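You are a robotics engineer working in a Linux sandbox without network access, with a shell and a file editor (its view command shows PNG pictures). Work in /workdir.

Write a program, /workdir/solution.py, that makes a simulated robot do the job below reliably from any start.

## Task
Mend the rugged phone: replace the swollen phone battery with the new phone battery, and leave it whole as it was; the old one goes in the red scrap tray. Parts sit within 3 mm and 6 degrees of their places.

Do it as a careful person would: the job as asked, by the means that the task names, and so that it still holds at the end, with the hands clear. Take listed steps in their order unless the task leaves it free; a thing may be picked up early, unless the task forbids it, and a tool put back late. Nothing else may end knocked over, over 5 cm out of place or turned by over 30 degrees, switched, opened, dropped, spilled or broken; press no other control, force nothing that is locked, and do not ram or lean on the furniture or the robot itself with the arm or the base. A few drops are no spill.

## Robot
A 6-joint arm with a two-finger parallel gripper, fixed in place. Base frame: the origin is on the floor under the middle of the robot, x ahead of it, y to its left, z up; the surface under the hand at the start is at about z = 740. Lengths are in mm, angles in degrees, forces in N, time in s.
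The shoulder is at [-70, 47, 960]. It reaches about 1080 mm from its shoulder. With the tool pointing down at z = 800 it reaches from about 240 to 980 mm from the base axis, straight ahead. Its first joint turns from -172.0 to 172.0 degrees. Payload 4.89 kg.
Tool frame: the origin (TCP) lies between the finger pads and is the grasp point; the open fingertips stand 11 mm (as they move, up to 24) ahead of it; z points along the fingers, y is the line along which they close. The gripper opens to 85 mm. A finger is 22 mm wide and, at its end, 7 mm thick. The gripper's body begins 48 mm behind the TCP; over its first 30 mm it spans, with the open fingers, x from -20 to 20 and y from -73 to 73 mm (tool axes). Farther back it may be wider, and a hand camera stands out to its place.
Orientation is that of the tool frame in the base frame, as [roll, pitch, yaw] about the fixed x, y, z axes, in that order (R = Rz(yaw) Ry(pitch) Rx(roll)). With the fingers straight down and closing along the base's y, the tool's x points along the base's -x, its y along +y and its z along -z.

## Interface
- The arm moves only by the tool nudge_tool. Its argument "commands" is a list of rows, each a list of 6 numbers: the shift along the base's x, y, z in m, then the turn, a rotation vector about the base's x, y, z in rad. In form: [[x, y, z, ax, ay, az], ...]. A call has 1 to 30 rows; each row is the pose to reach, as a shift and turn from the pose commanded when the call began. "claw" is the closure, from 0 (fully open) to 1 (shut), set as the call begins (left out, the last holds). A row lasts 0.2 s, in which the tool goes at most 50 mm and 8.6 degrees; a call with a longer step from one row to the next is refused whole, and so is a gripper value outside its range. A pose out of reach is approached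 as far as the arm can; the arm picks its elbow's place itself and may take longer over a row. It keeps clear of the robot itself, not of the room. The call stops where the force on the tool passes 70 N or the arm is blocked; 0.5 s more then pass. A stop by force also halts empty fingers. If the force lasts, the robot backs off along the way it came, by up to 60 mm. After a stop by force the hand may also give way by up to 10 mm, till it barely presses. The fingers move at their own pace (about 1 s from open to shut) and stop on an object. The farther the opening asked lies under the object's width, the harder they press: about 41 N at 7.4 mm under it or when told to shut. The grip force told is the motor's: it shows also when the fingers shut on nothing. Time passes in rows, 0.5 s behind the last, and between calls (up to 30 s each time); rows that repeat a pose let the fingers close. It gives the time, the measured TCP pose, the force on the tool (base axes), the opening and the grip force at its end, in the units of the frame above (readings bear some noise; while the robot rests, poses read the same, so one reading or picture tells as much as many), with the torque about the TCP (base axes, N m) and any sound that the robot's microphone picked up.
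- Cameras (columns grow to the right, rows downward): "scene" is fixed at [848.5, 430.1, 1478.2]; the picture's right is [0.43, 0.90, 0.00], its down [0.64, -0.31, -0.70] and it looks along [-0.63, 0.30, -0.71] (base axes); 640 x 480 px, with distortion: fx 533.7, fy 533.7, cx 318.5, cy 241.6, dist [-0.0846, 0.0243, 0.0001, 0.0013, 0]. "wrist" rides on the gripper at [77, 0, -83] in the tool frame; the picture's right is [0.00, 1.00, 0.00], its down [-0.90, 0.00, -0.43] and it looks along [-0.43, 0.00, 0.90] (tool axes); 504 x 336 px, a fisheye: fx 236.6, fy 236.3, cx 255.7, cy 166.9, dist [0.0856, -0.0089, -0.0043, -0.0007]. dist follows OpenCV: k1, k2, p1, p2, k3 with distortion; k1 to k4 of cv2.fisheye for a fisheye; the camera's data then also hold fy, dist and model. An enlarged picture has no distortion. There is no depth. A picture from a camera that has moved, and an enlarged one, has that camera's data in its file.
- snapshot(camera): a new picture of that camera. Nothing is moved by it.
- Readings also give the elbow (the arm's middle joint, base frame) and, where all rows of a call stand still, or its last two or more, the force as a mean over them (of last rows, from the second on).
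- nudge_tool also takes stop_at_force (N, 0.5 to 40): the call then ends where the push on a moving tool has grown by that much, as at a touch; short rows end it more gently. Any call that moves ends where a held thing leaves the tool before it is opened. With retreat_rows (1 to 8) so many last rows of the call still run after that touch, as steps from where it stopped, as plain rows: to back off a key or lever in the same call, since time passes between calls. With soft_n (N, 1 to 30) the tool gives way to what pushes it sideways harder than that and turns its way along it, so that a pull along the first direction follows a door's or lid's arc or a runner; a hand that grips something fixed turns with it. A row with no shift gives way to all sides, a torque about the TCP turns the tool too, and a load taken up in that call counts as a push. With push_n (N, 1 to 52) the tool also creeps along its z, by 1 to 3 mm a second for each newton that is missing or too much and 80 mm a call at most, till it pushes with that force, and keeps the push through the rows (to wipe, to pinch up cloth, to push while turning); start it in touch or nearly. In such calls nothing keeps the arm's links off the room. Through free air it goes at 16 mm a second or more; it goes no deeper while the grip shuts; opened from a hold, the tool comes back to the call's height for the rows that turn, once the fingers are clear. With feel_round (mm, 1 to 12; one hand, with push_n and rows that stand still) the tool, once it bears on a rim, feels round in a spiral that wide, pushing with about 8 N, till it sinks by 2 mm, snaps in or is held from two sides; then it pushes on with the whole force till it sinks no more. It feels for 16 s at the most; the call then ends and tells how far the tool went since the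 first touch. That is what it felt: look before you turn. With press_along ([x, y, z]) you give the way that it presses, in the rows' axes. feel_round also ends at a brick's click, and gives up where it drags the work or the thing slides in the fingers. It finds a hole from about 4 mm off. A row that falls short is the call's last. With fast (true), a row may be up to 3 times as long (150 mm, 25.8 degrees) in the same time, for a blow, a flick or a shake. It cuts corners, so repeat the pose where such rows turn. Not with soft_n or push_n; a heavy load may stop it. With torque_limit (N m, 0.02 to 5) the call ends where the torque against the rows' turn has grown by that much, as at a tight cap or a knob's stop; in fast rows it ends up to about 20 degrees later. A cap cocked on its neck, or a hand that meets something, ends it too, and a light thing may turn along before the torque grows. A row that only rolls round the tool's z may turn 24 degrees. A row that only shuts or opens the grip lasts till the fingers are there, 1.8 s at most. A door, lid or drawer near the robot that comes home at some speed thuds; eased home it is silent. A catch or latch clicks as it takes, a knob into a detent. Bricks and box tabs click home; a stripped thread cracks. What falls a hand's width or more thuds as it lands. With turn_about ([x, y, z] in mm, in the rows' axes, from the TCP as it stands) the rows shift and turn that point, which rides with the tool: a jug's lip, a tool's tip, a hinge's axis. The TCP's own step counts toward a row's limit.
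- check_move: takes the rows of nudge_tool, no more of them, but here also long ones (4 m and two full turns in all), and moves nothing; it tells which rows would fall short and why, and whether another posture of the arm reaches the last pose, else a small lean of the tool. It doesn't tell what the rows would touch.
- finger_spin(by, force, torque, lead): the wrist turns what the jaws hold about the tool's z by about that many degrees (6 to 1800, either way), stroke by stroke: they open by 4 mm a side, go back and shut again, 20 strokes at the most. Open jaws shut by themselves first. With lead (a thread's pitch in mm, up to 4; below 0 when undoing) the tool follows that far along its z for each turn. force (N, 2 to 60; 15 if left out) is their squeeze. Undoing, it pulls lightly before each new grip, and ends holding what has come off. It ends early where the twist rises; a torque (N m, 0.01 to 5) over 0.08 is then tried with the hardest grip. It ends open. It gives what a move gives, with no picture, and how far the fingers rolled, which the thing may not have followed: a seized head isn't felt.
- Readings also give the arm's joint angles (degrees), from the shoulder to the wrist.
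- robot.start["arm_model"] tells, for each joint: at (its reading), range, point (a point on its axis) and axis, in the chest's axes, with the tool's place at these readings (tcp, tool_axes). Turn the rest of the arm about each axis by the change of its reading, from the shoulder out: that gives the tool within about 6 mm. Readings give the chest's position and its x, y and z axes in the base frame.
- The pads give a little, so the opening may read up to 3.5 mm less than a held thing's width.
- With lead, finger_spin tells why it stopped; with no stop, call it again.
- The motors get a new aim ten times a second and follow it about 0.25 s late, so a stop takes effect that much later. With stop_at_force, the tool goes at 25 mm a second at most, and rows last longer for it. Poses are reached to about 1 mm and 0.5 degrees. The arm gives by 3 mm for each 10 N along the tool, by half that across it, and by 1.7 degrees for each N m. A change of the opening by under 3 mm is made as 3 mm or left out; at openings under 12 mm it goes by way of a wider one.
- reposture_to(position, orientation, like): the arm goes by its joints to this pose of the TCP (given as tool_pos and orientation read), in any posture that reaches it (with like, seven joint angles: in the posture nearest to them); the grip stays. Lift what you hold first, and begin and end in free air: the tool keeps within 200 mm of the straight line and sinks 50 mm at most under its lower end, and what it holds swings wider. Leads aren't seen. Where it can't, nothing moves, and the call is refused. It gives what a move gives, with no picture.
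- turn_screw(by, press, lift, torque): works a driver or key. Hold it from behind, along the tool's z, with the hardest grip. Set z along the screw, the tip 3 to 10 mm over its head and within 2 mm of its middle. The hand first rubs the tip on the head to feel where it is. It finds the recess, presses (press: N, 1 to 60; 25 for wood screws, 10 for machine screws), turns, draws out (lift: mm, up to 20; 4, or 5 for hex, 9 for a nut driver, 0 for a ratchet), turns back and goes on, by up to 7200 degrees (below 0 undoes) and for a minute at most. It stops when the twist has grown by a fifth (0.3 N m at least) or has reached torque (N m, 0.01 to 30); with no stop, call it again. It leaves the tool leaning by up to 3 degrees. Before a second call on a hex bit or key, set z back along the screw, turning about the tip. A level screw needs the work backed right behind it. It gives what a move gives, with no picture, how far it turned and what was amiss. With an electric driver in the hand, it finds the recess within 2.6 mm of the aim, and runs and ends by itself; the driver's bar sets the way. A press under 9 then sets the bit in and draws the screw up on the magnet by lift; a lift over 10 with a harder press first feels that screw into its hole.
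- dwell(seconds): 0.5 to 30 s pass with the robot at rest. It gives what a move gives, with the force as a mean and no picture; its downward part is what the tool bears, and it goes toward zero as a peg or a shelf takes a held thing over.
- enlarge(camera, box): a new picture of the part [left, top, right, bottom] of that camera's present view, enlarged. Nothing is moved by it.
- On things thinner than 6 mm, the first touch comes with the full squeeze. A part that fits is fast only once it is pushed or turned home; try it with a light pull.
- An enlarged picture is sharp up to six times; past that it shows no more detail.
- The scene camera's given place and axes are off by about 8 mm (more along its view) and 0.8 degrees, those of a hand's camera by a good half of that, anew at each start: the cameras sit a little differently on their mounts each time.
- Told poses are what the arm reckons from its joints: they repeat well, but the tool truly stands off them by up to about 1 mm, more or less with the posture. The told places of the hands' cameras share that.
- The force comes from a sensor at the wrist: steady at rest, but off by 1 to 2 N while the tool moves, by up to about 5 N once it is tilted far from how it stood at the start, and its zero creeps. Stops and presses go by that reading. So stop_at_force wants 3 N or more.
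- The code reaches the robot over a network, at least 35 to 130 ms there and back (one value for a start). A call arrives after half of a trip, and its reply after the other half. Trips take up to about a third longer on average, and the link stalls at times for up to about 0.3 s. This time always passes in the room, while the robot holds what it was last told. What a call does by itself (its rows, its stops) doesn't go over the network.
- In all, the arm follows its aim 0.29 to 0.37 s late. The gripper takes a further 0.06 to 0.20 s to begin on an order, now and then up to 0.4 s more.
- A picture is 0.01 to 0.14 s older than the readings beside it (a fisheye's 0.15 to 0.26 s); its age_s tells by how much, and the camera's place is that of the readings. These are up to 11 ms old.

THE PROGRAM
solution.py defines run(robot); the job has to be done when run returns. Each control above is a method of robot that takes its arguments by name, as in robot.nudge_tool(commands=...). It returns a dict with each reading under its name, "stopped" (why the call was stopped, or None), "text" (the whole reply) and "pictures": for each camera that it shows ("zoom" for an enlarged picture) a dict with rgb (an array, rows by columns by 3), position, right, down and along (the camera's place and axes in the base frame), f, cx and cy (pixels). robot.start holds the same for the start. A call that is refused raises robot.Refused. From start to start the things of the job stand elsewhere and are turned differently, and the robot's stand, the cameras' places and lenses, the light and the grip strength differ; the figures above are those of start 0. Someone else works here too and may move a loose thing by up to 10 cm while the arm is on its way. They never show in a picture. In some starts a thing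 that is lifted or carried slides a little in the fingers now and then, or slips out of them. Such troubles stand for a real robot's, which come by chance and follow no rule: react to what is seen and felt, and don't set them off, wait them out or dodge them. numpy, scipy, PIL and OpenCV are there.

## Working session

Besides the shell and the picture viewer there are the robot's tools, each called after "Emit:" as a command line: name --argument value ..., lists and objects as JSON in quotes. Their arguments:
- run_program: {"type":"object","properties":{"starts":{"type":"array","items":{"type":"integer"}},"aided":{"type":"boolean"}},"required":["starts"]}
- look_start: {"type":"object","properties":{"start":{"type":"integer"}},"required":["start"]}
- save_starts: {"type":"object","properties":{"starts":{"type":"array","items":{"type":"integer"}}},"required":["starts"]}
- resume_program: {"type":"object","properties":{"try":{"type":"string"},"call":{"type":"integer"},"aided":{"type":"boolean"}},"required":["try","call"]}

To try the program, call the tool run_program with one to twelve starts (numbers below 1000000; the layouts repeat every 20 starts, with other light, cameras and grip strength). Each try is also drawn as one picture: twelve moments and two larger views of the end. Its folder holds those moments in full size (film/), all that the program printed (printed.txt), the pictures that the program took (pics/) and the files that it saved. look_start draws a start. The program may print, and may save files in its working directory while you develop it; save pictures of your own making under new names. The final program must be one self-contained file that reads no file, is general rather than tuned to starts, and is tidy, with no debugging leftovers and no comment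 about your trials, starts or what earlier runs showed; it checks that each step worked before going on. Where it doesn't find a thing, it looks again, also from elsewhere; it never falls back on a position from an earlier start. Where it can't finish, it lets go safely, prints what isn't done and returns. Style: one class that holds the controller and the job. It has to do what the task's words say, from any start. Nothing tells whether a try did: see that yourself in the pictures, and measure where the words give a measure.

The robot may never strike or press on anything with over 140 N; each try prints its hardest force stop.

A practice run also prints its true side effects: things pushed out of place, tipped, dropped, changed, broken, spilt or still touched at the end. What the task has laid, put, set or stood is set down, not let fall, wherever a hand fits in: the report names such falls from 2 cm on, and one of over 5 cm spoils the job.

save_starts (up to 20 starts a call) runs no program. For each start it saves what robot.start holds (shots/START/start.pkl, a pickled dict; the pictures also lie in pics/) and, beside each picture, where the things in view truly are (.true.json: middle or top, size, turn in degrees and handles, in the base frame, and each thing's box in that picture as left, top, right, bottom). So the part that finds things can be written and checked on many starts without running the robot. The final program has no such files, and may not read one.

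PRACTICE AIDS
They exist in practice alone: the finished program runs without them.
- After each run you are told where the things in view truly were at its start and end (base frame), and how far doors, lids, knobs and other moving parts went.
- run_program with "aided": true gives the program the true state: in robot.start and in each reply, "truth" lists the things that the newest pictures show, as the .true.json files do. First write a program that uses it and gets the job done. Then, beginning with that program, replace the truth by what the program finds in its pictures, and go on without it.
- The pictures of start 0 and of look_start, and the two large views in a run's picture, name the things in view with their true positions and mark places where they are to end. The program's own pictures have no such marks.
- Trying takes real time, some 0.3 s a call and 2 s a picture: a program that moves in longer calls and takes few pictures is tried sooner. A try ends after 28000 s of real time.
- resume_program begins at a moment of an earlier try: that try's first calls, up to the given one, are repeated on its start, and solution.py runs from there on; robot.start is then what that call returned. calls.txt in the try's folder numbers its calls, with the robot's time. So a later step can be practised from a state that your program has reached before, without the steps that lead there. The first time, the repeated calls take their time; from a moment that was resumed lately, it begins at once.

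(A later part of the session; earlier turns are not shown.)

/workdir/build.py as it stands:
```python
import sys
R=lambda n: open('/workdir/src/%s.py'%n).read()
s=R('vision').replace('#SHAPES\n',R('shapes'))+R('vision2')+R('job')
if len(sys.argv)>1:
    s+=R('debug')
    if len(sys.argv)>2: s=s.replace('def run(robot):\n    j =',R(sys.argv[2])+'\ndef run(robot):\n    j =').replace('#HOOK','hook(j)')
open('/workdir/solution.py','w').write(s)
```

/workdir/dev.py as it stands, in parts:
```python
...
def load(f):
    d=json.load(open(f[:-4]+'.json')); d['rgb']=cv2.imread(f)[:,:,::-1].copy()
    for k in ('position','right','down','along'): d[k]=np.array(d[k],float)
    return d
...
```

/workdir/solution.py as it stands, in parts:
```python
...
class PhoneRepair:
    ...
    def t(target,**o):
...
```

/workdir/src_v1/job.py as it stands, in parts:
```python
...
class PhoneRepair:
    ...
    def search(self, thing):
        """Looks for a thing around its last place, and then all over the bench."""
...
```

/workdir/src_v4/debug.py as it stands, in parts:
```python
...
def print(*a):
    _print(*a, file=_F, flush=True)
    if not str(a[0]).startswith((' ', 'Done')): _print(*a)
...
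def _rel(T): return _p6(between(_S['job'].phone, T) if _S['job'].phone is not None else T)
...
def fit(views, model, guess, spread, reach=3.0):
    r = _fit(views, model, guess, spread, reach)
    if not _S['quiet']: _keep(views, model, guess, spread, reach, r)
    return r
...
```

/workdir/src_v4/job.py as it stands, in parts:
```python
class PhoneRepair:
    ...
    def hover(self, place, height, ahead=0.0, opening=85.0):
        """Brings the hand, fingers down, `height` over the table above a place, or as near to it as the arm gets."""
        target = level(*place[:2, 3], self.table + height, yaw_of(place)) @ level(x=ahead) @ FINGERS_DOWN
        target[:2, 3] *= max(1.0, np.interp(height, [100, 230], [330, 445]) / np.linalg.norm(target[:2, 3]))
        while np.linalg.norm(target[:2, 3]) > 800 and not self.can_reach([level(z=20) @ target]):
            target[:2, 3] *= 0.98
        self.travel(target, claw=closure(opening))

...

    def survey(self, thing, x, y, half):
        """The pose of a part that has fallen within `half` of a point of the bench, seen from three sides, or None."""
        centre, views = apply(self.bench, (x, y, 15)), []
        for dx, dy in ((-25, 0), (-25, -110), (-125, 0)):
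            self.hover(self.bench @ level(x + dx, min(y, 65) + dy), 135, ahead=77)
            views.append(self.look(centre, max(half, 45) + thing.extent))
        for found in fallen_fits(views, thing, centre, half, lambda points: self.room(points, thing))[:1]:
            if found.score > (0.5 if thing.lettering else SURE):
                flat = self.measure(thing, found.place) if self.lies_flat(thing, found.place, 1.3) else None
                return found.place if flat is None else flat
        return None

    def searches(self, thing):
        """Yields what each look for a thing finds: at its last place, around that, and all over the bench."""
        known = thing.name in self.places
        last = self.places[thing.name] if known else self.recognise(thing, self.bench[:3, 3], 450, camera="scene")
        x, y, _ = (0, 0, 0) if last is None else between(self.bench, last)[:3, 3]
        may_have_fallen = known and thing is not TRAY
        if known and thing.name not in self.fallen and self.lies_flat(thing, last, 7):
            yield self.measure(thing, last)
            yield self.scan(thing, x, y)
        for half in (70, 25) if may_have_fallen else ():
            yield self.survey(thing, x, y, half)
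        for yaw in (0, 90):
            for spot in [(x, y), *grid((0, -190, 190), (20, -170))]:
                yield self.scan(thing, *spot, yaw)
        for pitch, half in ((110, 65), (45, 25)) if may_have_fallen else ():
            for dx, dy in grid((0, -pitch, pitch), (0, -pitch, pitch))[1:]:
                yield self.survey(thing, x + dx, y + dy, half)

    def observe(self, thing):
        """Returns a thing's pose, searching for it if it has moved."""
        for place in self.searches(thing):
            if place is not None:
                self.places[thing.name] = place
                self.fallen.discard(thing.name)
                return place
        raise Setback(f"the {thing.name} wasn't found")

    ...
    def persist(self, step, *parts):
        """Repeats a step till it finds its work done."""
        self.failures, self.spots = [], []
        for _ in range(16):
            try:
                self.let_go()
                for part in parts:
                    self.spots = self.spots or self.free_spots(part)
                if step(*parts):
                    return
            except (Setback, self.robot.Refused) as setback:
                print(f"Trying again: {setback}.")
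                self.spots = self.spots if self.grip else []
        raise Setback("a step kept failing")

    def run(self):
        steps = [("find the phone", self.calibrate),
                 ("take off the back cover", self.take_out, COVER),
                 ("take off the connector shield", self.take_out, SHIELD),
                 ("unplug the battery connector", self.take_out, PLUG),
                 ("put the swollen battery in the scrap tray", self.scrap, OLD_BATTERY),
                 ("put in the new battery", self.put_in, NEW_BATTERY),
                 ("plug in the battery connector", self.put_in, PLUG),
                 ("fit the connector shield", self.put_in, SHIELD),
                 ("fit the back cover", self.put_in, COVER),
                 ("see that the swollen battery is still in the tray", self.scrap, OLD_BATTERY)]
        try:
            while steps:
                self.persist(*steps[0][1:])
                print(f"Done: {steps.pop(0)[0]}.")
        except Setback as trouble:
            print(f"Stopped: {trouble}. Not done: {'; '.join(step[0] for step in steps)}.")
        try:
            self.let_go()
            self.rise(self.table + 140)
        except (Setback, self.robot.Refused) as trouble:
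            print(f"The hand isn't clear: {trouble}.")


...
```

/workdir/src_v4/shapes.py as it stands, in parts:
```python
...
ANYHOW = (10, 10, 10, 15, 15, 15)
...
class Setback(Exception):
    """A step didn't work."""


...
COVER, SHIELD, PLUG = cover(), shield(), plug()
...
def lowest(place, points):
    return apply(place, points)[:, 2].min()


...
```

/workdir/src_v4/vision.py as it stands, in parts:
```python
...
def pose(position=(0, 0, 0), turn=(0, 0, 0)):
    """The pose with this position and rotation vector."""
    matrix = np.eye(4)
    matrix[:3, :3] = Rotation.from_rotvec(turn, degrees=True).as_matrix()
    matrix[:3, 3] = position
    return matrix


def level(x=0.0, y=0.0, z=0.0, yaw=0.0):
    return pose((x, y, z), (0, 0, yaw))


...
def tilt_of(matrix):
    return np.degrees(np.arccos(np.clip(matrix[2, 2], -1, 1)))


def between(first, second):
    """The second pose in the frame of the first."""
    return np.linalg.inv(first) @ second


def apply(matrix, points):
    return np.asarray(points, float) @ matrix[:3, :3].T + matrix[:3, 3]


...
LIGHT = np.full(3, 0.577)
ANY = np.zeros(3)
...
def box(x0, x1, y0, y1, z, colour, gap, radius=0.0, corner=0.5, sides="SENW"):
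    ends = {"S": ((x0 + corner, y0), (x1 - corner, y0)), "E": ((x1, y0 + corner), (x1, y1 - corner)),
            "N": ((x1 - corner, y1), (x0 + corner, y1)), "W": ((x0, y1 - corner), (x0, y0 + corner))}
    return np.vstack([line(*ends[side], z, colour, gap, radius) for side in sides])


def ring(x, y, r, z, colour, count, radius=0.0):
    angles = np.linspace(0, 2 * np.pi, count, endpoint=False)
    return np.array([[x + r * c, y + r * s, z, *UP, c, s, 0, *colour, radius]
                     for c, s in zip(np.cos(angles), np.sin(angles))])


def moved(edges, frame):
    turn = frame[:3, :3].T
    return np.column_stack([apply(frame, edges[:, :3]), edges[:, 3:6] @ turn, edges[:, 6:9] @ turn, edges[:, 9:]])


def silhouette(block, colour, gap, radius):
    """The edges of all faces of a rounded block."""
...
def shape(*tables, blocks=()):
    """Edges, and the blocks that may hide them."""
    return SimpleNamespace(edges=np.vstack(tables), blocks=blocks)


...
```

```bash
cd /workdir && cat > t22.py <<'E'
from vt import *
S=pickle.load(open('shieldset.pkl','rb'))
def views(o): return [SimpleNamespace(**{**v,'rgb':cv2.imdecode(v['rgb'],1).astype(np.float32)}) for v in o['vs']]
def model(th=1.0,y0=20.5,y1=28.3,faces=None,rim=None,x0=-10,x1=4):
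    blocks=[(-12.9,12.9,-28.4,28.4,12-th,12),(x0,x1,-y1,-y0,0,12.3-th),(x0,x1,y0,y1,0,12.3-th)]
    holes=moved(np.vstack([ring(-3,y,2,0,-LIGHT,8) for y in (-24.5,24.5)]),pose(turn=(180,0,0)))
    T=[holes,*(silhouette(b,ANY,2,0.5) for b in blocks)]
    for s in (1,-1):
        F=pose(turn=(0,90*s,0))
        if faces is not None:
            for y in (-24.5,24.5):
                T.append(moved(box(*sorted((0,-s*(12-th))),y-3.5,y+3.5,x1 if s>0 else -x0,faces,2,sides='SN'+('E' if s>0 else 'W')),F))
        if rim is not None:
            T.append(moved(box(*sorted((-s*12,-s*(12-th))),-28.4,28.4,12.9,rim,2,sides='EW'),F))
    return shape(*T,blocks=blocks)
M={'now':model(),'th':model(1.5),'th,y':model(1.5,21,28),'faces':model(1.5,21,28,LIGHT),'facesany':model(1.5,21,28,ANY),'f+rim':model(1.5,21,28,LIGHT,LIGHT),'anyrim':model(1.5,21,28,ANY,ANY)}
if __name__=='__main__':
  print(list(M))
  R=[]
  for i,o in enumerate(S):
    e=o['e']; g=e['place']
    if i>=76: g=e['phone']@pose((45.2,-120,-12.5))@level(yaw=180)@pose(turn=(0,-75.5,0))
    elif e['score']<.4: continue
    vs=views(o); rs=[fit(vs,m,g,ANYHOW,2) for m in M.values()]
    R.append([r.score for r in rs]+[tilt_of(g)])
    print(i,round(tilt_of(g)),np.array([r.score for r in rs]),np.array([tilt_of(r.place) for r in rs]).round(),np.array([lowest(between(e['phone'],r.place),SHIELD.corners)+22 for r in rs]).round(1))
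  R=np.array(R)
  for a,b in ((0,20),(20,60),(60,120),(120,181)): print(a,b,R[(R[:,-1]>=a)&(R[:,-1]<b)].mean(0))
E
time python3 t22.py
```

```text
['now', 'th', 'th,y', 'faces', 'facesany', 'f+rim', 'anyrim']
1 48 [0.75 0.81 0.79 0.81 0.82 0.74 0.74] [48. 48. 48. 48. 48. 49. 49.] [-0.6 -0.2 -0.3 -0.4 -0.4 -0.7 -0.6]
2 14 [0.93 0.92 0.9  0.9  0.9  0.92 0.9 ] [14. 14. 14. 14. 14. 15. 14.] [0.2 0.2 0.2 0.1 0.1 0.2 0.2]
3 179 [0.85 0.83 0.78 0.76 0.77 0.72 0.75] [179. 179. 179. 179. 179. 178. 179.] [-0.7 -1.  -1.1 -1.  -1.1 -1.  -1.1]
4 180 [0.85 0.84 0.8  0.78 0.79 0.74 0.82] [180. 179. 179. 179. 179. 179. 179.] [-0.1 -0.3 -0.5 -0.4 -0.5 -0.3 -0.5]
5 179 [0.87 0.86 0.82 0.8  0.82 0.76 0.83] [179. 179. 179. 179. 179. 178. 179.] [0.3 0.  0.2 0.2 0.1 0.1 0.1]
6 180 [0.86 0.87 0.81 0.79 0.81 0.75 0.84] [180. 179. 179. 179. 179. 179. 179.] [-0.3 -0.5 -0.5 -0.4 -0.5 -0.4 -0.5]
7 179 [0.88 0.89 0.82 0.78 0.82 0.75 0.85] [179. 179. 179. 179. 179. 178. 179.] [ 0.2 -0.1 -0.2 -0.2 -0.1 -0.3 -0.1]
8 180 [0.83 0.82 0.76 0.75 0.75 0.71 0.78] [180. 179. 179. 179. 179. 178. 179.] [ 0.5  0.2 -0.1 -0.  -0.1  0.1 -0.1]
9 179 [0.84 0.77 0.77 0.74 0.78 0.71 0.81] [179. 179. 179. 179. 179. 178. 179.] [0.3 0.1 0.2 0.2 0.1 0.2 0.1]
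10 179 [0.87 0.84 0.79 0.77 0.79 0.73 0.82] [179. 179. 179. 179. 179. 178. 179.] [ 0.2 -0.1  0.   0.1  0.   0.2  0. ]
11 179 [0.88 0.87 0.82 0.8  0.8  0.77 0.83] [179. 179. 179. 179. 179. 179. 179.] [-0.2 -0.4 -0.2 -0.2 -0.2 -0.1 -0.1]
12 180 [0.87 0.89 0.85 0.83 0.83 0.78 0.86] [180. 179. 179. 179. 180. 179. 180.] [-0.4 -0.6 -0.6 -0.6 -0.6 -0.5 -0.6]
13 180 [0.84 0.85 0.83 0.81 0.8  0.78 0.83] [180. 179. 179. 179. 179. 179. 180.] [ 0.1 -0.1 -0.1 -0.1 -0.1  0.  -0.1]
15 9 [0.85 0.85 0.84 0.83 0.86 0.82 0.79] [9. 9. 9. 9. 9. 9. 9.] [24.7 25.  25.  25.  25.  24.9 24.9]
16 28 [0.93 0.91 0.91 0.88 0.89 0.84 0.87] [28. 28. 28. 28. 28. 28. 28.] [-0.4 -0.3 -0.3 -0.3 -0.3  0.  -0.6]
17 30 [0.95 0.93 0.9  0.9  0.9  0.9  0.9 ] [30. 30. 30. 30. 30. 30. 30.] [-0.5 -0.5 -0.5 -0.5 -0.5 -0.5 -0.5]
18 35 [0.94 0.91 0.89 0.88 0.89 0.84 0.89] [35. 35. 35. 35. 35. 35. 35.] [-0.5 -0.3 -0.3 -0.3 -0.3 -0.3 -0.2]
19 1 [0.95 0.95 0.93 0.9  0.9  0.78 0.92] [1. 1. 1. 1. 1. 3. 2.] [-0.6 -0.7 -0.8 -0.7 -0.8 -0.4 -0.6]
20 180 [0.91 0.9  0.86 0.82 0.84 0.8  0.86] [180. 180. 180. 180. 180. 179. 180.] [ 0.2  0.1 -0.1 -0.1 -0.1  0.  -0. ]
21 179 [0.86 0.83 0.82 0.8  0.8  0.74 0.82] [179. 179. 180. 179. 179. 179. 179.] [ 0.4  0.2 -0.1 -0.1 -0.2 -0.2 -0.2]
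22 83 [0.7  0.71 0.68 0.74 0.75 0.75 0.75] [83. 82. 83. 81. 81. 83. 83.] [-0.3 -0.7 -1.4 -2.8 -2.7 -1.  -1. ]
23 2 [1.   0.99 0.96 0.96 0.96 0.89 0.93] [2. 3. 3. 3. 3. 4. 3.] [-0.1 -0.2 -0.2 -0.2 -0.2 -0.1 -0.2]
24 34 [0.9  0.9  0.88 0.87 0.88 0.84 0.84] [34. 34. 34. 34. 34. 34. 34.] [-1.1 -0.8 -0.7 -0.8 -0.7  0.3 -0.3]
25 34 [0.95 0.87 0.89 0.88 0.89 0.89 0.84] [34. 34. 34. 34. 34. 34. 34.] [-0.2 -0.4 -0.  -0.1 -0.1  0.2 -0.6]
26 180 [0.9  0.81 0.71 0.7  0.72 0.74 0.75] [180. 179. 176. 177. 176. 175. 177.] [0.7 0.4 0.6 0.8 0.8 0.6 0.7]
27 180 [0.84 0.82 0.84 0.83 0.77 0.75 0.82] [180. 180. 179. 178. 180. 176. 179.] [ 0.3  0.  -0.1 -0.  -0.1 -0.1 -0. ]
28 81 [0.73 0.75 0.76 0.66 0.68 0.64 0.73] [81. 81. 81. 81. 81. 81. 81.] [-3.  -3.4 -3.8 -4.4 -5.2 -3.8 -4.5]
29 1 [0.95 0.93 0.91 0.86 0.88 0.87 0.81] [1. 2. 3. 3. 3. 3. 3.] [22.3 22.3 22.3 22.3 22.3 22.5 22.4]
30 1 [0.97 0.95 0.95 0.92 0.93 0.87 0.93] [2. 3. 3. 3. 3. 4. 3.] [-0.4 -0.3 -0.3 -0.3 -0.3  0.  -0.3]
31 8 [0.94 0.94 0.93 0.9  0.93 0.91 0.87] [8. 8. 8. 8. 8. 9. 8.] [24.9 25.1 25.  25.  25.  25.  25. ]
33 8 [0.86 0.85 0.85 0.82 0.84 0.84 0.8 ] [8. 8. 8. 8. 8. 8. 8.] [25.4 25.8 25.8 25.8 25.8 25.8 25.8]
34 48 [0.92 0.88 0.82 0.77 0.8  0.84 0.87] [48. 49. 50. 49. 50. 49. 49.] [-0.7 -0.7 -0.2 -0.6 -0.4 -0.7 -0.4]
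35 48 [0.86 0.79 0.78 0.78 0.79 0.84 0.85] [48. 50. 50. 49. 50. 49. 49.] [-0.1  0.1  0.2 -0.3 -0.  -0.3 -0.1]
36 2 [0.97 0.96 0.96 0.91 0.93 0.88 0.92] [2. 3. 3. 3. 3. 4. 3.] [-0.7 -0.5 -0.5 -0.5 -0.5 -0.3 -0.4]
37 25 [0.86 0.84 0.81 0.82 0.82 0.81 0.76] [25. 25. 25. 25. 25. 25. 25.] [12.4 12.4 12.5 12.5 12.5 12.6 12.1]
38 2 [0.86 0.85 0.91 0.9  0.9  0.77 0.9 ] [2. 3. 3. 3. 3. 3. 3.] [-1.  -1.1 -0.8 -1.1 -1.1 -0.6 -0.9]
39 1 [0.9  0.9  0.89 0.82 0.83 0.74 0.87] [1. 1. 1. 1. 1. 2. 1.] [-1.2 -1.2 -1.2 -1.2 -1.2 -1.1 -1.2]
40 26 [0.93 0.92 0.86 0.84 0.85 0.81 0.8 ] [26. 27. 27. 27. 27. 27. 27.] [-0.9 -0.8 -0.8 -0.9 -0.9 -0.8 -0.8]
41 28 [0.92 0.88 0.89 0.86 0.89 0.87 0.88] [28. 29. 29. 29. 29. 29. 29.] [-0.3 -0.4 -0.3 -0.4 -0.4 -0.2 -0.4]
42 7 [0.89 0.88 0.9  0.84 0.86 0.76 0.83] [7. 8. 8. 8. 8. 9. 8.] [-0.2 -0.1 -0.2 -0.2 -0.2 -0.1 -0.1]
43 29 [0.74 0.74 0.75 0.73 0.73 0.79 0.73] [29. 29. 29. 29. 29. 29. 29.] [0.4 0.5 0.5 0.5 0.5 0.7 0.4]
44 28 [0.93 0.9  0.89 0.87 0.89 0.86 0.85] [28. 29. 29. 29. 29. 29. 29.] [-0.  -0.   0.1  0.1  0.1  0.3 -0.1]
45 28 [0.89 0.88 0.87 0.86 0.88 0.87 0.84] [28. 29. 29. 29. 29. 28. 29.] [-0.1 -0.1  0.1  0.   0.1  0.3 -0.2]
47 49 [0.75 0.8  0.62 0.72 0.74 0.8  0.76] [49. 49. 48. 48. 47. 49. 49.] [ 0.4 -0.8 -1.4 -1.4  0.2 -0.8 -0.5]
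48 28 [0.95 0.93 0.89 0.86 0.88 0.87 0.84] [28. 28. 28. 28. 28. 28. 28.] [0.2 0.4 0.4 0.4 0.4 0.7 0.4]
49 28 [0.95 0.93 0.9  0.88 0.89 0.88 0.88] [28. 28. 28. 28. 28. 28. 28.] [0.3 0.4 0.4 0.4 0.4 0.7 0.4]
52 180 [0.82 0.79 0.8  0.75 0.8  0.68 0.79] [180. 180. 179. 179. 180. 179. 180.] [0.6 0.3 0.2 0.2 0.3 0.2 0.3]
53 179 [0.87 0.86 0.81 0.81 0.8  0.75 0.83] [179. 178. 178. 178. 178. 177. 179.] [0.6 0.2 0.1 0.1 0.1 0.3 0.2]
54 75 [0.79 0.78 0.8  0.76 0.76 0.82 0.68] [75. 76. 76. 76. 76. 72. 76.] [-0.6 -0.7 -0.5 -0.4 -0.5 -1.  -0.4]
55 74 [0.85 0.89 0.86 0.79 0.8  0.93 0.78] [74. 75. 75. 75. 75. 73. 75.] [-1.9 -2.4 -2.2 -2.  -2.  -0.6 -2.4]
56 27 [0.94 0.93 0.9  0.9  0.91 0.89 0.83] [27. 27. 27. 27. 27. 27. 27.] [ 0.3  0.2  0.4  0.4  0.3  0.6 -0.1]
57 179 [0.87 0.77 0.7  0.68 0.71 0.56 0.71] [179. 179. 179. 179. 179. 175. 178.] [ 0.5 -0.  -0.1 -0.1 -0.1 -0.3 -0.1]
58 180 [0.87 0.79 0.65 0.65 0.65 0.65 0.65] [180. 179. 180. 180. 180. 180. 180.] [0.6 0.2 0.1 0.1 0.1 0.1 0.1]
59 179 [0.86 0.87 0.85 0.83 0.84 0.76 0.86] [179. 179. 178. 178. 178. 176. 178.] [ 0.4 -0.1  0.1  0.  -0.   0.  -0.1]
60 83 [0.67 0.72 0.69 0.7  0.69 0.79 0.8 ] [83. 83. 83. 83. 83. 83. 83.] [ 0.4 -0.1 -0.4 -0.8 -0.8 -0.6 -0.6]
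61 82 [0.7  0.65 0.69 0.68 0.68 0.76 0.77] [82. 82. 82. 82. 82. 82. 82.] [-1.1 -1.1 -1.  -1.4 -1.4 -1.1 -1. ]
62 2 [0.99 0.98 0.98 0.98 0.98 0.91 0.96] [2. 3. 3. 3. 3. 3. 3.] [-0.4 -0.4 -0.4 -0.4 -0.4 -0.3 -0.4]
63 47 [0.9  0.9  0.89 0.85 0.87 0.89 0.9 ] [47. 48. 48. 48. 48. 48. 48.] [-1.4 -1.  -1.  -1.  -1.  -0.4 -0.7]
64 5 [0.94 0.93 0.96 0.96 0.96 0.96 0.96] [5. 4. 5. 5. 5. 5. 5.] [-0.4 -0.4 -0.5 -0.5 -0.5 -0.5 -0.5]
65 31 [0.96 0.93 0.9  0.89 0.9  0.88 0.9 ] [31. 32. 32. 32. 32. 31. 32.] [-0.1  0.1  0.1  0.   0.   0.4 -0.3]
66 179 [0.93 0.91 0.85 0.85 0.85 0.85 0.85] [179. 180. 179. 179. 179. 179. 179.] [ 0.2 -0.  -0.1 -0.1 -0.1 -0.1 -0.1]
67 180 [0.9  0.93 0.87 0.87 0.8  0.81 0.83] [180. 179. 179. 179. 180. 177. 179.] [ 0.3 -0.1 -0.1 -0.1 -0.2  0.2  0. ]
68 82 [0.72 0.76 0.72 0.76 0.77 0.8  0.81] [82. 82. 82. 82. 82. 82. 82.] [-0.9 -0.5 -1.6 -2.1 -2.2 -1.4 -1.4]
69 179 [0.88 0.87 0.84 0.79 0.85 0.74 0.87] [179. 178. 178. 178. 179. 177. 179.] [ 0.1 -0.3 -0.3 -0.3 -0.3  0.1 -0.3]
70 179 [0.91 0.91 0.85 0.8  0.87 0.77 0.84] [179. 178. 178. 178. 179. 177. 180.] [ 0.  -0.4 -0.2 -0.  -0.1 -0.3 -0.1]
71 75 [0.79 0.78 0.81 0.76 0.76 0.84 0.69] [75. 76. 76. 76. 76. 73. 76.] [-0.7 -0.5 -0.5 -0.4 -0.4 -1.  -0.3]
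72 1 [0.97 0.95 0.91 0.87 0.89 0.85 0.92] [1. 2. 2. 2. 2. 3. 2.] [-0.6 -0.3 -0.4 -0.4 -0.4 -0.4 -0.4]
74 46 [0.57 0.68 0.66 0.7  0.72 0.69 0.68] [48. 47. 47. 47. 47. 48. 48.] [-0.2 -2.1 -1.8 -1.4 -1.2 -1.1 -1. ]
75 180 [0.86 0.87 0.8  0.76 0.8  0.71 0.82] [180. 179. 179. 179. 180. 179. 180.] [-0.2 -0.5 -0.4 -0.4 -0.4 -0.4 -0.4]
76 76 [0.56 0.48 0.49 0.57 0.55 0.79 0.8 ] [75. 75. 75. 75. 75. 73. 73.] [-2.5 -2.9 -2.9 -3.1 -3.1 -0.9 -0.8]
77 76 [0.68 0.6  0.55 0.59 0.59 0.8  0.8 ] [75. 76. 76. 76. 76. 73. 73.] [-1.7 -1.6 -2.1 -1.5 -1.5 -0.6 -0.6]
78 76 [0.81 0.88 0.87 0.87 0.87 0.91 0.91] [75. 74. 74. 74. 74. 74. 74.] [-0.8 -0.7 -0.9 -1.  -1.  -1.  -0.9]
79 76 [0.55 0.68 0.66 0.53 0.54 0.76 0.63] [75. 74. 74. 75. 75. 74. 74.] [-1.8 -2.7 -2.8 -2.6 -2.6 -0.3 -2.9]
80 76 [0.63 0.7  0.73 0.77 0.76 0.83 0.83] [75. 73. 73. 73. 73. 73. 73.] [-1.8 -0.5 -0.6 -0.7 -0.6 -0.6 -0.5]
81 76 [0.62 0.5  0.48 0.53 0.54 0.83 0.84] [75. 76. 76. 76. 76. 73. 73.] [-1.5 -2.3 -2.5 -1.7 -1.6 -0.3 -0.3]
82 76 [0.61 0.69 0.61 0.7  0.7  0.75 0.77] [75. 73. 74. 73. 73. 74. 74.] [-1.9 -1.  -0.6 -0.9 -0.9 -0.8 -0.8]
83 76 [0.77 0.88 0.85 0.86 0.86 0.9  0.9 ] [76. 74. 74. 74. 74. 74. 74.] [-0.3 -0.4 -0.7 -0.8 -0.7 -0.7 -0.7]
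84 76 [0.61 0.65 0.64 0.57 0.6  0.76 0.76] [75. 74. 74. 74. 74. 74. 74.] [-2.5 -3.2 -3.3 -3.2 -3.2 -0.8 -0.8]
85 76 [0.64 0.74 0.74 0.78 0.78 0.83 0.84] [75. 73. 73. 73. 73. 73. 73.] [-2.2 -0.7 -0.8 -0.6 -0.5 -0.7 -0.6]
86 76 [0.64 0.54 0.55 0.61 0.6  0.77 0.78] [75. 76. 76. 76. 75. 73. 73.] [-0.9 -1.2 -1.4 -1.  -1.1  0.7  0.6]
87 76 [0.53 0.69 0.69 0.71 0.71 0.8  0.81] [75. 73. 73. 73. 73. 73. 73.] [-2.1 -0.5 -0.4 -0.6 -0.6 -0.7 -0.6]
88 76 [0.79 0.82 0.83 0.85 0.85 0.89 0.9 ] [75. 74. 74. 74. 74. 74. 74.] [-0.4 -0.5 -0.7 -0.8 -0.8 -0.8 -0.8]
89 76 [0.63 0.63 0.62 0.54 0.56 0.78 0.6 ] [75. 74. 74. 74. 74. 74. 74.] [-1.7 -2.8 -2.7 -2.7 -2.8 -0.3 -2.9]
90 76 [0.59 0.72 0.74 0.8  0.8  0.86 0.87] [75. 73. 73. 73. 73. 73. 73.] [-2.4 -1.2 -0.9 -0.8 -0.7 -0.9 -0.9]
91 76 [0.66 0.6  0.57 0.63 0.63 0.83 0.83] [75. 76. 76. 76. 76. 73. 73.] [-1.4 -1.9 -2.4 -1.6 -1.6 -0.4 -0.4]
0 20 [0.93 0.92 0.92 0.89 0.9  0.85 0.89 4.28]
20 60 [ 0.88  0.87  0.84  0.84  0.85  0.84  0.83 34.53]
60 120 [ 0.68  0.7   0.69  0.7   0.7   0.81  0.79 76.74]
120 181 [  0.87   0.85   0.8    0.78   0.79   0.74   0.81 179.48]
real	0m54.102s
user	0m53.885s
sys	0m0.320s
```

```bash
cd /workdir && python3 - <<'E'
def sub(f,old,new):
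    s=open(f).read(); assert s.count(old)==1,(f,old); open(f,'w').write(s.replace(old,new))
J='src/job.py'
sub(J,'''    def survey(self, thing, x, y, half):''','''    def survey(self, thing, x, y, half, yaw):''')
sub(J,'''        for dx, dy in ((-25, 0), (-25, -110), (-125, 0)):
            self.hover(self.bench @ level(x + dx, min(y, 65) + dy), 135, ahead=77)
''','''        for dx, dy, _ in apply(level(yaw=yaw), [(-25, 0, 0), (-25, -110, 0), (-125, 0, 0)]):
            self.hover(self.bench @ level(x + dx, min(y + dy, 65), 0, yaw), 135, ahead=77)
''')
sub(J,'''    def searches(self, thing):''','''    def searches(self, thing, side):''')
sub(J,'''        for half in (70, 25) if may_have_fallen else ():
            yield self.survey(thing, x, y, half)
''','''        for half, yaw in itertools.product((70, 25), (0, 180)) if may_have_fallen else ():
            yield self.survey(thing, x, y, half, yaw)
''')
sub(J,'''yield self.survey(thing, x + dx, y + dy, half)''','''yield self.survey(thing, x + dx, y + dy, half, side)''')
sub(J,'''        for place in self.searches(thing):''','''        for place in itertools.chain(self.searches(thing, side=0), self.searches(thing, side=180)):''')
sub(J,'''        raise Setback(f"the {thing.name} wasn't found")''','''        raise Failure(f"the {thing.name} wasn't found")''')
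sub(J,'''raise Setback("a step kept failing")''','''raise Failure("a step kept failing")''')
sub(J,'''        except Setback as trouble:
            print(f"Stopped''','''        except Failure as trouble:
            print(f"Stopped''')
sub('src/shapes.py','''    """A step didn't work."""
''','''    """A step didn't work and is worth another try."""


class Failure(Exception):
    """The job can't be finished."""
''')
E
cat > src/inject2.py <<'E'
def hook(j):
    rng=np.random.default_rng(int(abs(j.robot.start['pictures']['scene']['position'][0])*1000))
    n=[0]; sd=j.set_down; fg=j.fitting_grip
    def fitting_grip(part,place):
        g=fg(part,place)
        if part is SHIELD and not n[0] and g and g.in_hand[0,0]<0: g.in_hand=level(yaw=180)@g.in_hand
        return g
    def set_down(tool,spots):
        g=j.grip
        if g.part is SHIELD and not n[0]:
            n[0]=1; phi=rng.choice([0,0,0,-30,30]); print('EDGE',phi)
            tool=j.bench@level(yaw=phi+180)@pose(turn=(0,-55,0))@np.linalg.inv(g.in_hand)
            spots=[j.bench@level(40,-135)]
        return sd(tool,spots)
    def take_out(part,f=j.take_out):
        if part is PLUG:
            print('SHIELD at',_rel(j.places[SHIELD.name])); raise Failure('end of test')
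        return f(part)
    j.set_down=set_down; j.fitting_grip=fitting_grip; j.take_out=take_out
E
python3 build.py d inject2; awk 'length>120' src/job.py src/shapes.py; rm -rf runs/024_start146/pics runs/024_start146/log.pkl
```

```text
(no output)
```

Emit:
run_program --starts '[146,157,147,142,150]' --aided true

```text
start 146: the program ran to its end; ended at 218 s after 100 calls; force stops 0; side effects: none; picture: runs/025_start146/film.png
truly, at the start (base frame, mm): new phone battery middle [416.0, 485.0, 744.0], turned -16.0 degrees; phone back cover middle [605.0, 308.0, 776.0], turned -45.0 degrees; red scrap tray top [774.0, 159.0, 744.0], turned -45.0 degrees
truly, at the end (base frame, mm): new phone battery middle [416.0, 485.0, 744.0], turned -16.0 degrees; battery connector middle [591.0, 321.0, 767.0], turned -45.0 degrees; connector shield middle [501.0, 242.0, 746.0], turned -45.0 degrees; phone back cover middle [437.0, 141.0, 753.0], turned -45.0 degrees; swollen phone battery middle [621.0, 291.0, 766.0], turned -45.0 degrees; red scrap tray top [774.0, 159.0, 744.0], turned -45.0 degrees; scrap tray middle [774.0, 159.0, 751.0], turned -45.0 degrees
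EDGE 0
SHIELD at [-26.45, -119.37, -22.0, 0.0, 0.0, 0.17]
Stopped: end of test. Not done: unplug the battery connector; put the swollen battery in the scrap tray; put in the new battery; plug in the battery connector; fit the connector shield; fit the back cover; see that the swollen battery is still in the tray.

start 157: the program ran to its end; ended at 218 s after 98 calls; force stops 0; side effects: none; picture: runs/025_start157/film.png
truly, at the start (base frame, mm): new phone battery middle [241.0, 540.0, 744.0], turned 165.0 degrees; phone back cover middle [360.0, 695.0, 776.0], turned 0.0 degrees; red scrap tray top [585.0, 710.0, 744.0], turned 0.0 degrees
truly, at the end (base frame, mm): new phone battery middle [241.0, 540.0, 744.0], turned 165.0 degrees; battery connector middle [341.0, 695.0, 767.0], turned 0.0 degrees; connector shield middle [338.0, 575.0, 746.0], turned 0.0 degrees; phone back cover middle [360.0, 435.0, 753.0], turned 0.0 degrees; swollen phone battery middle [383.0, 695.0, 766.0], turned 0.0 degrees; red scrap tray top [585.0, 710.0, 744.0], turned 0.0 degrees; scrap tray middle [585.0, 710.0, 751.0], turned 0.0 degrees
EDGE -30
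SHIELD at [-22.01, -119.85, -22.0, 0.0, 0.0, 0.03]
Stopped: end of test. Not done: unplug the battery connector; put the swollen battery in the scrap tray; put in the new battery; plug in the battery connector; fit the connector shield; fit the back cover; see that the swollen battery is still in the tray.

start 147: the program ran to its end; ended at 182 s after 91 calls; force stops 0; side effects: none; picture: runs/025_start147/film.png
truly, at the start (base frame, mm): new phone battery middle [591.0, 89.0, 744.0], turned -72.0 degrees; phone back cover middle [545.0, -210.0, 776.0], turned -90.0 degrees; red scrap tray top [560.0, -435.0, 744.0], turned -90.0 degrees; leaflet middle [786.0, -220.0, 873.0], turned -88.0 degrees; scrap tray middle [560.0, -435.0, 751.0], turned -90.0 degrees
truly, at the end (base frame, mm): new phone battery middle [591.0, 89.0, 744.0], turned -72.0 degrees; battery connector middle [545.0, -191.0, 767.0], turned -90.0 degrees; connector shield middle [425.0, -220.0, 746.0], turned 90.0 degrees; phone back cover middle [323.0, -220.0, 753.0], turned -90.0 degrees; swollen phone battery middle [545.0, -233.0, 766.0], turned -90.0 degrees; red scrap tray top [560.0, -435.0, 744.0], turned -90.0 degrees; scrap tray middle [560.0, -435.0, 751.0], turned -90.0 degrees; leaflet middle [786.0, -220.0, 873.0], turned -88.0 degrees
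EDGE 0
SHIELD at [10.15, -120.0, -22.0, 0.0, 0.0, -179.72]
Stopped: end of test. Not done: unplug the battery connector; put the swollen battery in the scrap tray; put in the new battery; plug in the battery connector; fit the connector shield; fit the back cover; see that the swollen battery is still in the tray.

start 142: the program ran to its end; ended at 203 s after 104 calls; force stops 0; side effects: none; picture: runs/025_start142/film.png
truly, at the start (base frame, mm): new phone battery middle [266.0, 631.0, 744.0], turned 173.0 degrees; phone back cover middle [260.0, 545.0, 776.0], turned 0.0 degrees; red scrap tray top [485.0, 560.0, 744.0], turned 0.0 degrees
truly, at the end (base frame, mm): new phone battery middle [266.0, 631.0, 744.0], turned 173.0 degrees; battery connector middle [241.0, 545.0, 767.0], turned 0.0 degrees; connector shield middle [237.0, 425.0, 746.0], turned 1.0 degrees; phone back cover middle [260.0, 311.0, 753.0], turned 0.0 degrees; swollen phone battery middle [283.0, 545.0, 766.0], turned 0.0 degrees; red scrap tray top [485.0, 560.0, 744.0], turned 0.0 degrees; scrap tray middle [485.0, 560.0, 751.0], turned 0.0 degrees
EDGE 0
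SHIELD at [-23.55, -119.75, -22.0, 0.0, 0.0, 0.84]
Stopped: end of test. Not done: unplug the battery connector; put the swollen battery in the scrap tray; put in the new battery; plug in the battery connector; fit the connector shield; fit the back cover; see that the swollen battery is still in the tray.

start 150: the program ran to its end; ended at 197 s after 100 calls; force stops 0; side effects: none; picture: runs/025_start150/film.png
truly, at the start (base frame, mm): new phone battery middle [64.0, 666.0, 744.0], turned 180.0 degrees; phone back cover middle [210.0, 545.0, 776.0], turned 0.0 degrees; red scrap tray top [435.0, 560.0, 744.0], turned 0.0 degrees; leaflet middle [326.0, 811.0, 873.0], turned -2.0 degrees; scrap tray middle [435.0, 560.0, 751.0], turned 0.0 degrees
truly, at the end (base frame, mm): new phone battery middle [64.0, 666.0, 744.0], turned 180.0 degrees; battery connector middle [191.0, 545.0, 767.0], turned 0.0 degrees; connector shield middle [102.0, 425.0, 746.0], turned 180.0 degrees; phone back cover middle [216.0, 326.0, 753.0], turned 0.0 degrees; swollen phone battery middle [233.0, 545.0, 766.0], turned 0.0 degrees; red scrap tray top [435.0, 560.0, 744.0], turned 0.0 degrees; scrap tray middle [435.0, 560.0, 751.0], turned 0.0 degrees
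EDGE 0
SHIELD at [-108.53, -119.99, -22.0, 0.0, 0.0, -179.93]
Stopped: end of test. Not done: unplug the battery connector; put the swollen battery in the scrap tray; put in the new battery; plug in the battery connector; fit the connector shield; fit the back cover; see that the swollen battery is still in the tray.
```

```bash
cd /workdir; for s in 146 157 147 142 150; do echo == $s; grep -E "hull|SURVEY|PLAN|Trying" runs/025_start$s/log.txt | tail -n +3 | cut -c1-220; done; awk '/EDGE/{f=1} f' runs/025_start146/log.txt | grep -v "fit " | cut -c1-160 | head -50
```

```text
== 146
      fit connector shield hull pic [15, 16, 17] 10 score 0.27 [37.36, -134.77, -15.27, 0.19, -61.33, -179.7]
  SURVEY connector shield None
      fit connector shield hull pic [18, 19, 20] 10 score 0.71 [35.09, -134.56, -12.72, -0.05, -75.1, -179.37]
  SURVEY connector shield [35.09, -134.56, -12.72, -0.05, -75.1, -179.37]
  PLAN 1s connector shield axis 1 grasp [54.18, -134.37, 2.37, 0.01, 36.67, 0.6] room 2.1 goal [-16.33, -120.0, 0.33, 0.0, -38.43, 180.0] part [-26.0, -120.0, -22.0, -0.0, 0.0, 0.0]
== 157
      fit connector shield hull pic [15, 16, 17] 10 score 0.40 [38.04, -134.16, -15.65, -4.22, -72.26, 154.38]
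  SURVEY connector shield None
      fit connector shield hull pic [18, 19, 20] 10 score 0.54 [37.19, -134.32, -14.55, 0.89, -72.67, 149.17]
  SURVEY connector shield [37.19, -134.32, -14.55, 0.89, -72.67, 149.17]
  PLAN 1s connector shield axis 1 grasp [51.5, -142.48, 2.51, 0.3, -27.5, 149.88] room 1.9 goal [-12.62, -120.0, -0.4, 0.0, 45.17, 0.0] part [-24.0, -120.0, -21.2, 0.0, 0.0, -0.0]
== 147
      fit connector shield hull pic [15, 16, 17] 10 score 0.77 [37.56, -135.03, -14.54, 0.82, -71.87, 178.85]
  SURVEY connector shield [37.56, -135.03, -14.54, 0.82, -71.87, 178.85]
  PLAN 1s connector shield axis 1 grasp [56.25, -135.08, 1.77, -0.37, 45.83, -0.63] room 2.1 goal [2.31, -120.0, 0.83, 0.0, -26.04, -0.0] part [12.0, -120.0, -22.0, -0.0, 0.0, -180.0]
== 142
      fit connector shield hull pic [15, 16, 17] 10 score 0.36 [36.08, -134.7, -14.52, -0.7, 80.29, -0.74]
  SURVEY connector shield None
      fit connector shield hull pic [18, 19, 20] 10 score 0.78 [37.34, -135.53, -13.49, 2.76, -71.13, 177.35]
  SURVEY connector shield [37.34, -135.53, -13.49, 2.76, -71.13, 177.35]
  PLAN 1s connector shield axis 1 grasp [53.81, -135.27, 3.77, 1.01, -27.5, 179.5] room 2.2 goal [-12.99, -120.0, -0.24, 0.0, 43.65, 0.0] part [-24.0, -120.0, -21.41, 0.0, 0.0, -0.0]
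== 150
      fit connector shield hull pic [15, 16, 17] 10 score 0.54 [34.95, -135.31, -10.41, 6.47, -83.14, 173.22]
  SURVEY connector shield [34.95, -135.31, -10.41, 6.47, -83.14, 173.22]
  PLAN 1s connector shield axis 1 grasp [56.24, -135.28, 1.57, -1.11, 45.83, -1.15] room 1.5 goal [-121.38, -120.0, 0.56, 0.0, -37.35, -0.0] part [-112.0, -120.0, -22.0, -0.0, 0.0, -180.0]
EDGE 0
  > set_down
    #56 t87 [-23.02, 0.1, 44.2, 0.1, -0.1, 179.72] err [-0.3, -0.3, -0.3] F [-0.4, 0.5, -0.4] op 56.8 35.1 j6 -115.7  
    #57 t92 [30.25, -89.34, 41.4, -0.4, 36.6, 59.32] err [0.3, 0.5, -0.1] F [-3.1, -0.8, -0.5] op 56.8 34.6 j6 -2.8  
    #58 t95 [57.13, -135.15, 39.5, -0.5, 54.9, -0.48] err [-0.1, -0.1, -0.5] F [-2.7, -0.4, -2.6] op 56.8 34.6 j6 22.7  
    #59 t97 [57.2, -134.94, 8.9, -0.5, 54.9, -0.48] err [0.1, 0.0, -0.1] F [-2.4, -0.8, -2.4] op 56.8 35.0 j6 22.7  
    #60 t100 [57.34, -134.94, -1.9, -0.4, 54.9, -0.48] err [0.0, 0.0, 0.0] F [-2.4, -0.9, -1.6] op 56.8 34.5 j6 22.7 stopped in row 10: the force on the tool ch
  > release
    #61 t102 [57.34, -134.94, -1.9, -0.4, 54.9, -0.48] err [0.0, 0.0, 0.0] F [-2.5, -0.6, -2.3] op 65.2 0.0 j6 22.7  
    #62 t103 [57.27, -134.87, 14.8, -0.4, 54.8, -0.48] err [0.0, 0.1, -0.3] F [-2.6, -1.3, -3.0] op 65.2 0.1 j6 22.7  
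  > observe connector shield
  > survey connector shield
    #63 t104 [56.99, -135.29, 57.1, -0.4, 54.8, -0.48] err [-0.5, 0.0, 0.2] F [-2.7, -0.7, -2.8] op 65.2 0.1 j6 22.7  
    #64 t107 [87.04, -134.37, 112.4, 0.2, -0.0, -0.28] err [0.2, 0.6, -0.6] F [-1.2, 0.0, -0.1] op 85.2 0.1 j6 47.1  
    #66 t109 [86.58, -244.75, 112.4, 0.2, -0.0, -0.28] err [-0.4, 0.6, -0.6] F [0.0, 0.4, 0.3] op 85.2 0.1 j6 37.0  
    #68 t111 [-13.86, -134.6, 112.7, 0.2, 0.1, -0.28] err [-0.6, 1.0, -0.3] F [-0.4, -0.3, 0.1] op 85.2 0.0 j6 56.2  
      fallen 25s [15, 16, 17]
  SURVEY connector shield None
  > survey connector shield
    #70 t141 [-16.41, -135.17, 112.7, 0.4, 0.1, 156.42] err [-0.3, -0.0, -0.3] F [-0.6, 0.0, 0.2] op 85.2 0.0 j6 -100.0  
    #71 t142 [-17.4, -134.61, 112.5, 0.2, -0.4, 179.82] err [-0.3, 0.7, -0.5] F [-0.3, -0.3, -0.2] op 85.2 0.1 j6 -123.6  
    #73 t144 [-17.43, -24.58, 112.7, 0.0, -0.1, 179.72] err [-0.3, 0.8, -0.3] F [-0.2, -0.7, 0.2] op 85.2 0.0 j6 -117.3  
    #75 t146 [82.73, -134.86, 112.7, 0.0, -0.1, 179.72] err [-0.3, 0.4, -0.3] F [-0.2, 0.8, 0.3] op 85.2 0.1 j6 -132.6  
      fallen 24s [18, 19, 20]
  SURVEY connector shield [35.09, -134.56, -12.72, -0.05, -75.1, -179.37]
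  > plan_transfer connector shield
  > can_reach
  REACH False
  > can_reach
  REACH True
  PLAN 1s connector shield axis 1 grasp [54.18, -134.37, 2.37, 0.01, 36.67, 0.6] room 2.1 goal [-16.33, -120.0, 0.33, 0.0, -38.43, 180.0] part [-26.0, -120.0, -
  > pick
    #79 t177 [62.58, -134.09, 74.7, -0.3, 26.0, 51.72] err [0.4, 0.3, -0.3] F [-1.9, -0.9, 0.1] op 66.0 0.0 j6 -1.9  
    #80 t179 [54.02, -134.02, 60.1, -0.1, 36.7, 0.22] err [0.1, 0.4, 0.3] F [-2.1, -0.7, -1.3] op 66.0 0.2 j6 32.8  
    #81 t181 [54.16, -134.59, 31.0, -0.1, 36.7, 0.32] err [-0.2, -0.1, -0.1] F [-2.7, -0.6, -1.1] op 66.0 0.1 j6 32.7  
    #82 t182 [54.09, -134.52, 31.0, -0.1, 36.7, 0.32] err [-0.2, -0.0, -0.1] F [-2.5, -0.6, -1.1] op 66.0 0.0 j6 32.7  
    #83 t185 [53.95, -134.37, 2.0, -0.1, 36.7, 0.32] err [-0.2, 0.2, -0.4] F [-1.8, -1.3, -0.7] op 66.0 0.1 j6 32.7  
    #84 t187 [54.02, -134.45, 2.1, -0.1, 36.7, 0.22] err [-0.2, 0.1, -0.3] F [-1.6, -1.0, -0.7] op 56.8 34.8 j6 32.7  
    #85 t189 [54.16, -134.45, 11.7, -0.1, 36.7, 0.32] err [-0.1, -0.0, -0.7] F [-2.5, -0.6, -2.5] op 56.8 35.2 j6 32.7  
  > set_down
    #86 t190 [53.81, -134.66, 43.3, -0.2, 36.7, 0.22] err [-0.5, 0.1, -0.2] F [-1.9, -0.6, -2.5] op 56.8 35.6 j6 32.7  
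    #87 t195 [9.9, -125.55, 42.3, 0.4, -10.5, 112.42] err [-0.2, -0.1, 0.2] F [0.5, 0.0, -0.5] op 56.8 35.2 j6 -62.4  
    #88 t198 [-17.12, -120.04, 40.9, 0.3, -38.5, 179.82] err [-0.5, 0.4, -0.3] F [-2.5, -1.1, -1.9] op 56.8 35.9 j6 -142.4  
    #89 t200 [-16.98, -119.47, 10.6, 0.3, -38.4, 179.82] err [0.0, 0.7, 0.4] F [-2.2, -0.5, -1.0] op 56.8 35.6 j6 -142.3  
    #90 t203 [-16.83, -119.47, 0.2, 0.3, -38.4, 179.82] err [0.0, 0.0, 0.0] F [-1.8, -0.8, -1.1] op 56.8 35.2 j6 -142.3 stopped in row 9: the force on the tool 
  > release
    #91 t204 [-16.83, -119.47, 0.2, 0.3, -38.4, 179.82] err [0.0, 0.0, 0.0] F [-1.4, -0.6, -1.3] op 65.2 0.1 j6 -142.3  
    #92 t206 [-16.76, -119.4, 17.7, 0.3, -38.4, 179.82] err [0.1, 0.0, 0.5] F [-2.4, -0.1, -1.8] op 65.2 0.0 j6 -142.3  
  > observe connector shield
  > measure connector shield
```

```bash
cd /workdir && python3 build.py && rm -rf src_v5 && cp -r src src_v5 && wc -l solution.py && awk 'length>120' solution.py; python3 -m py_compile solution.py && python3 - <<'E'
import ast,re
s=open('/workdir/solution.py').read(); t=ast.parse(s)
names=[n.name for n in ast.walk(t) if isinstance(n,(ast.FunctionDef,ast.ClassDef))]+[x.id for n in t.body if isinstance(n,ast.Assign) for y in n.targets for x in ast.walk(y) if isinstance(x,ast.Name)]
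print('unused:',[n for n in names if len(re.findall(r'\b%s\b'%n,s))<2])
print([l for l in s.splitlines() if re.search(r'open\(|truth|pickle|debug|#HOOK|start \d',l)])
E
grep -n -B3 -A3 "^LYING" solution.py; md5sum solution.py
```

```text
1183 solution.py
unused: ['__init__']
[]
141-
142-
143-# How far a fit may stray from its guess: x, y, z and the turns about them.
144:LYING = (5, 5, 0.15, 0.1, 0.1, 5)
145-ROUGHLY = (15, 15, 10, 1, 1, 8)
146-ANYHOW = (10, 10, 10, 15, 15, 15)
147-HELD = (3, 2, 0.2, 0.2, 0.3, 4)
135ee449aa5846a7f5e6dac51707561e  solution.py
```

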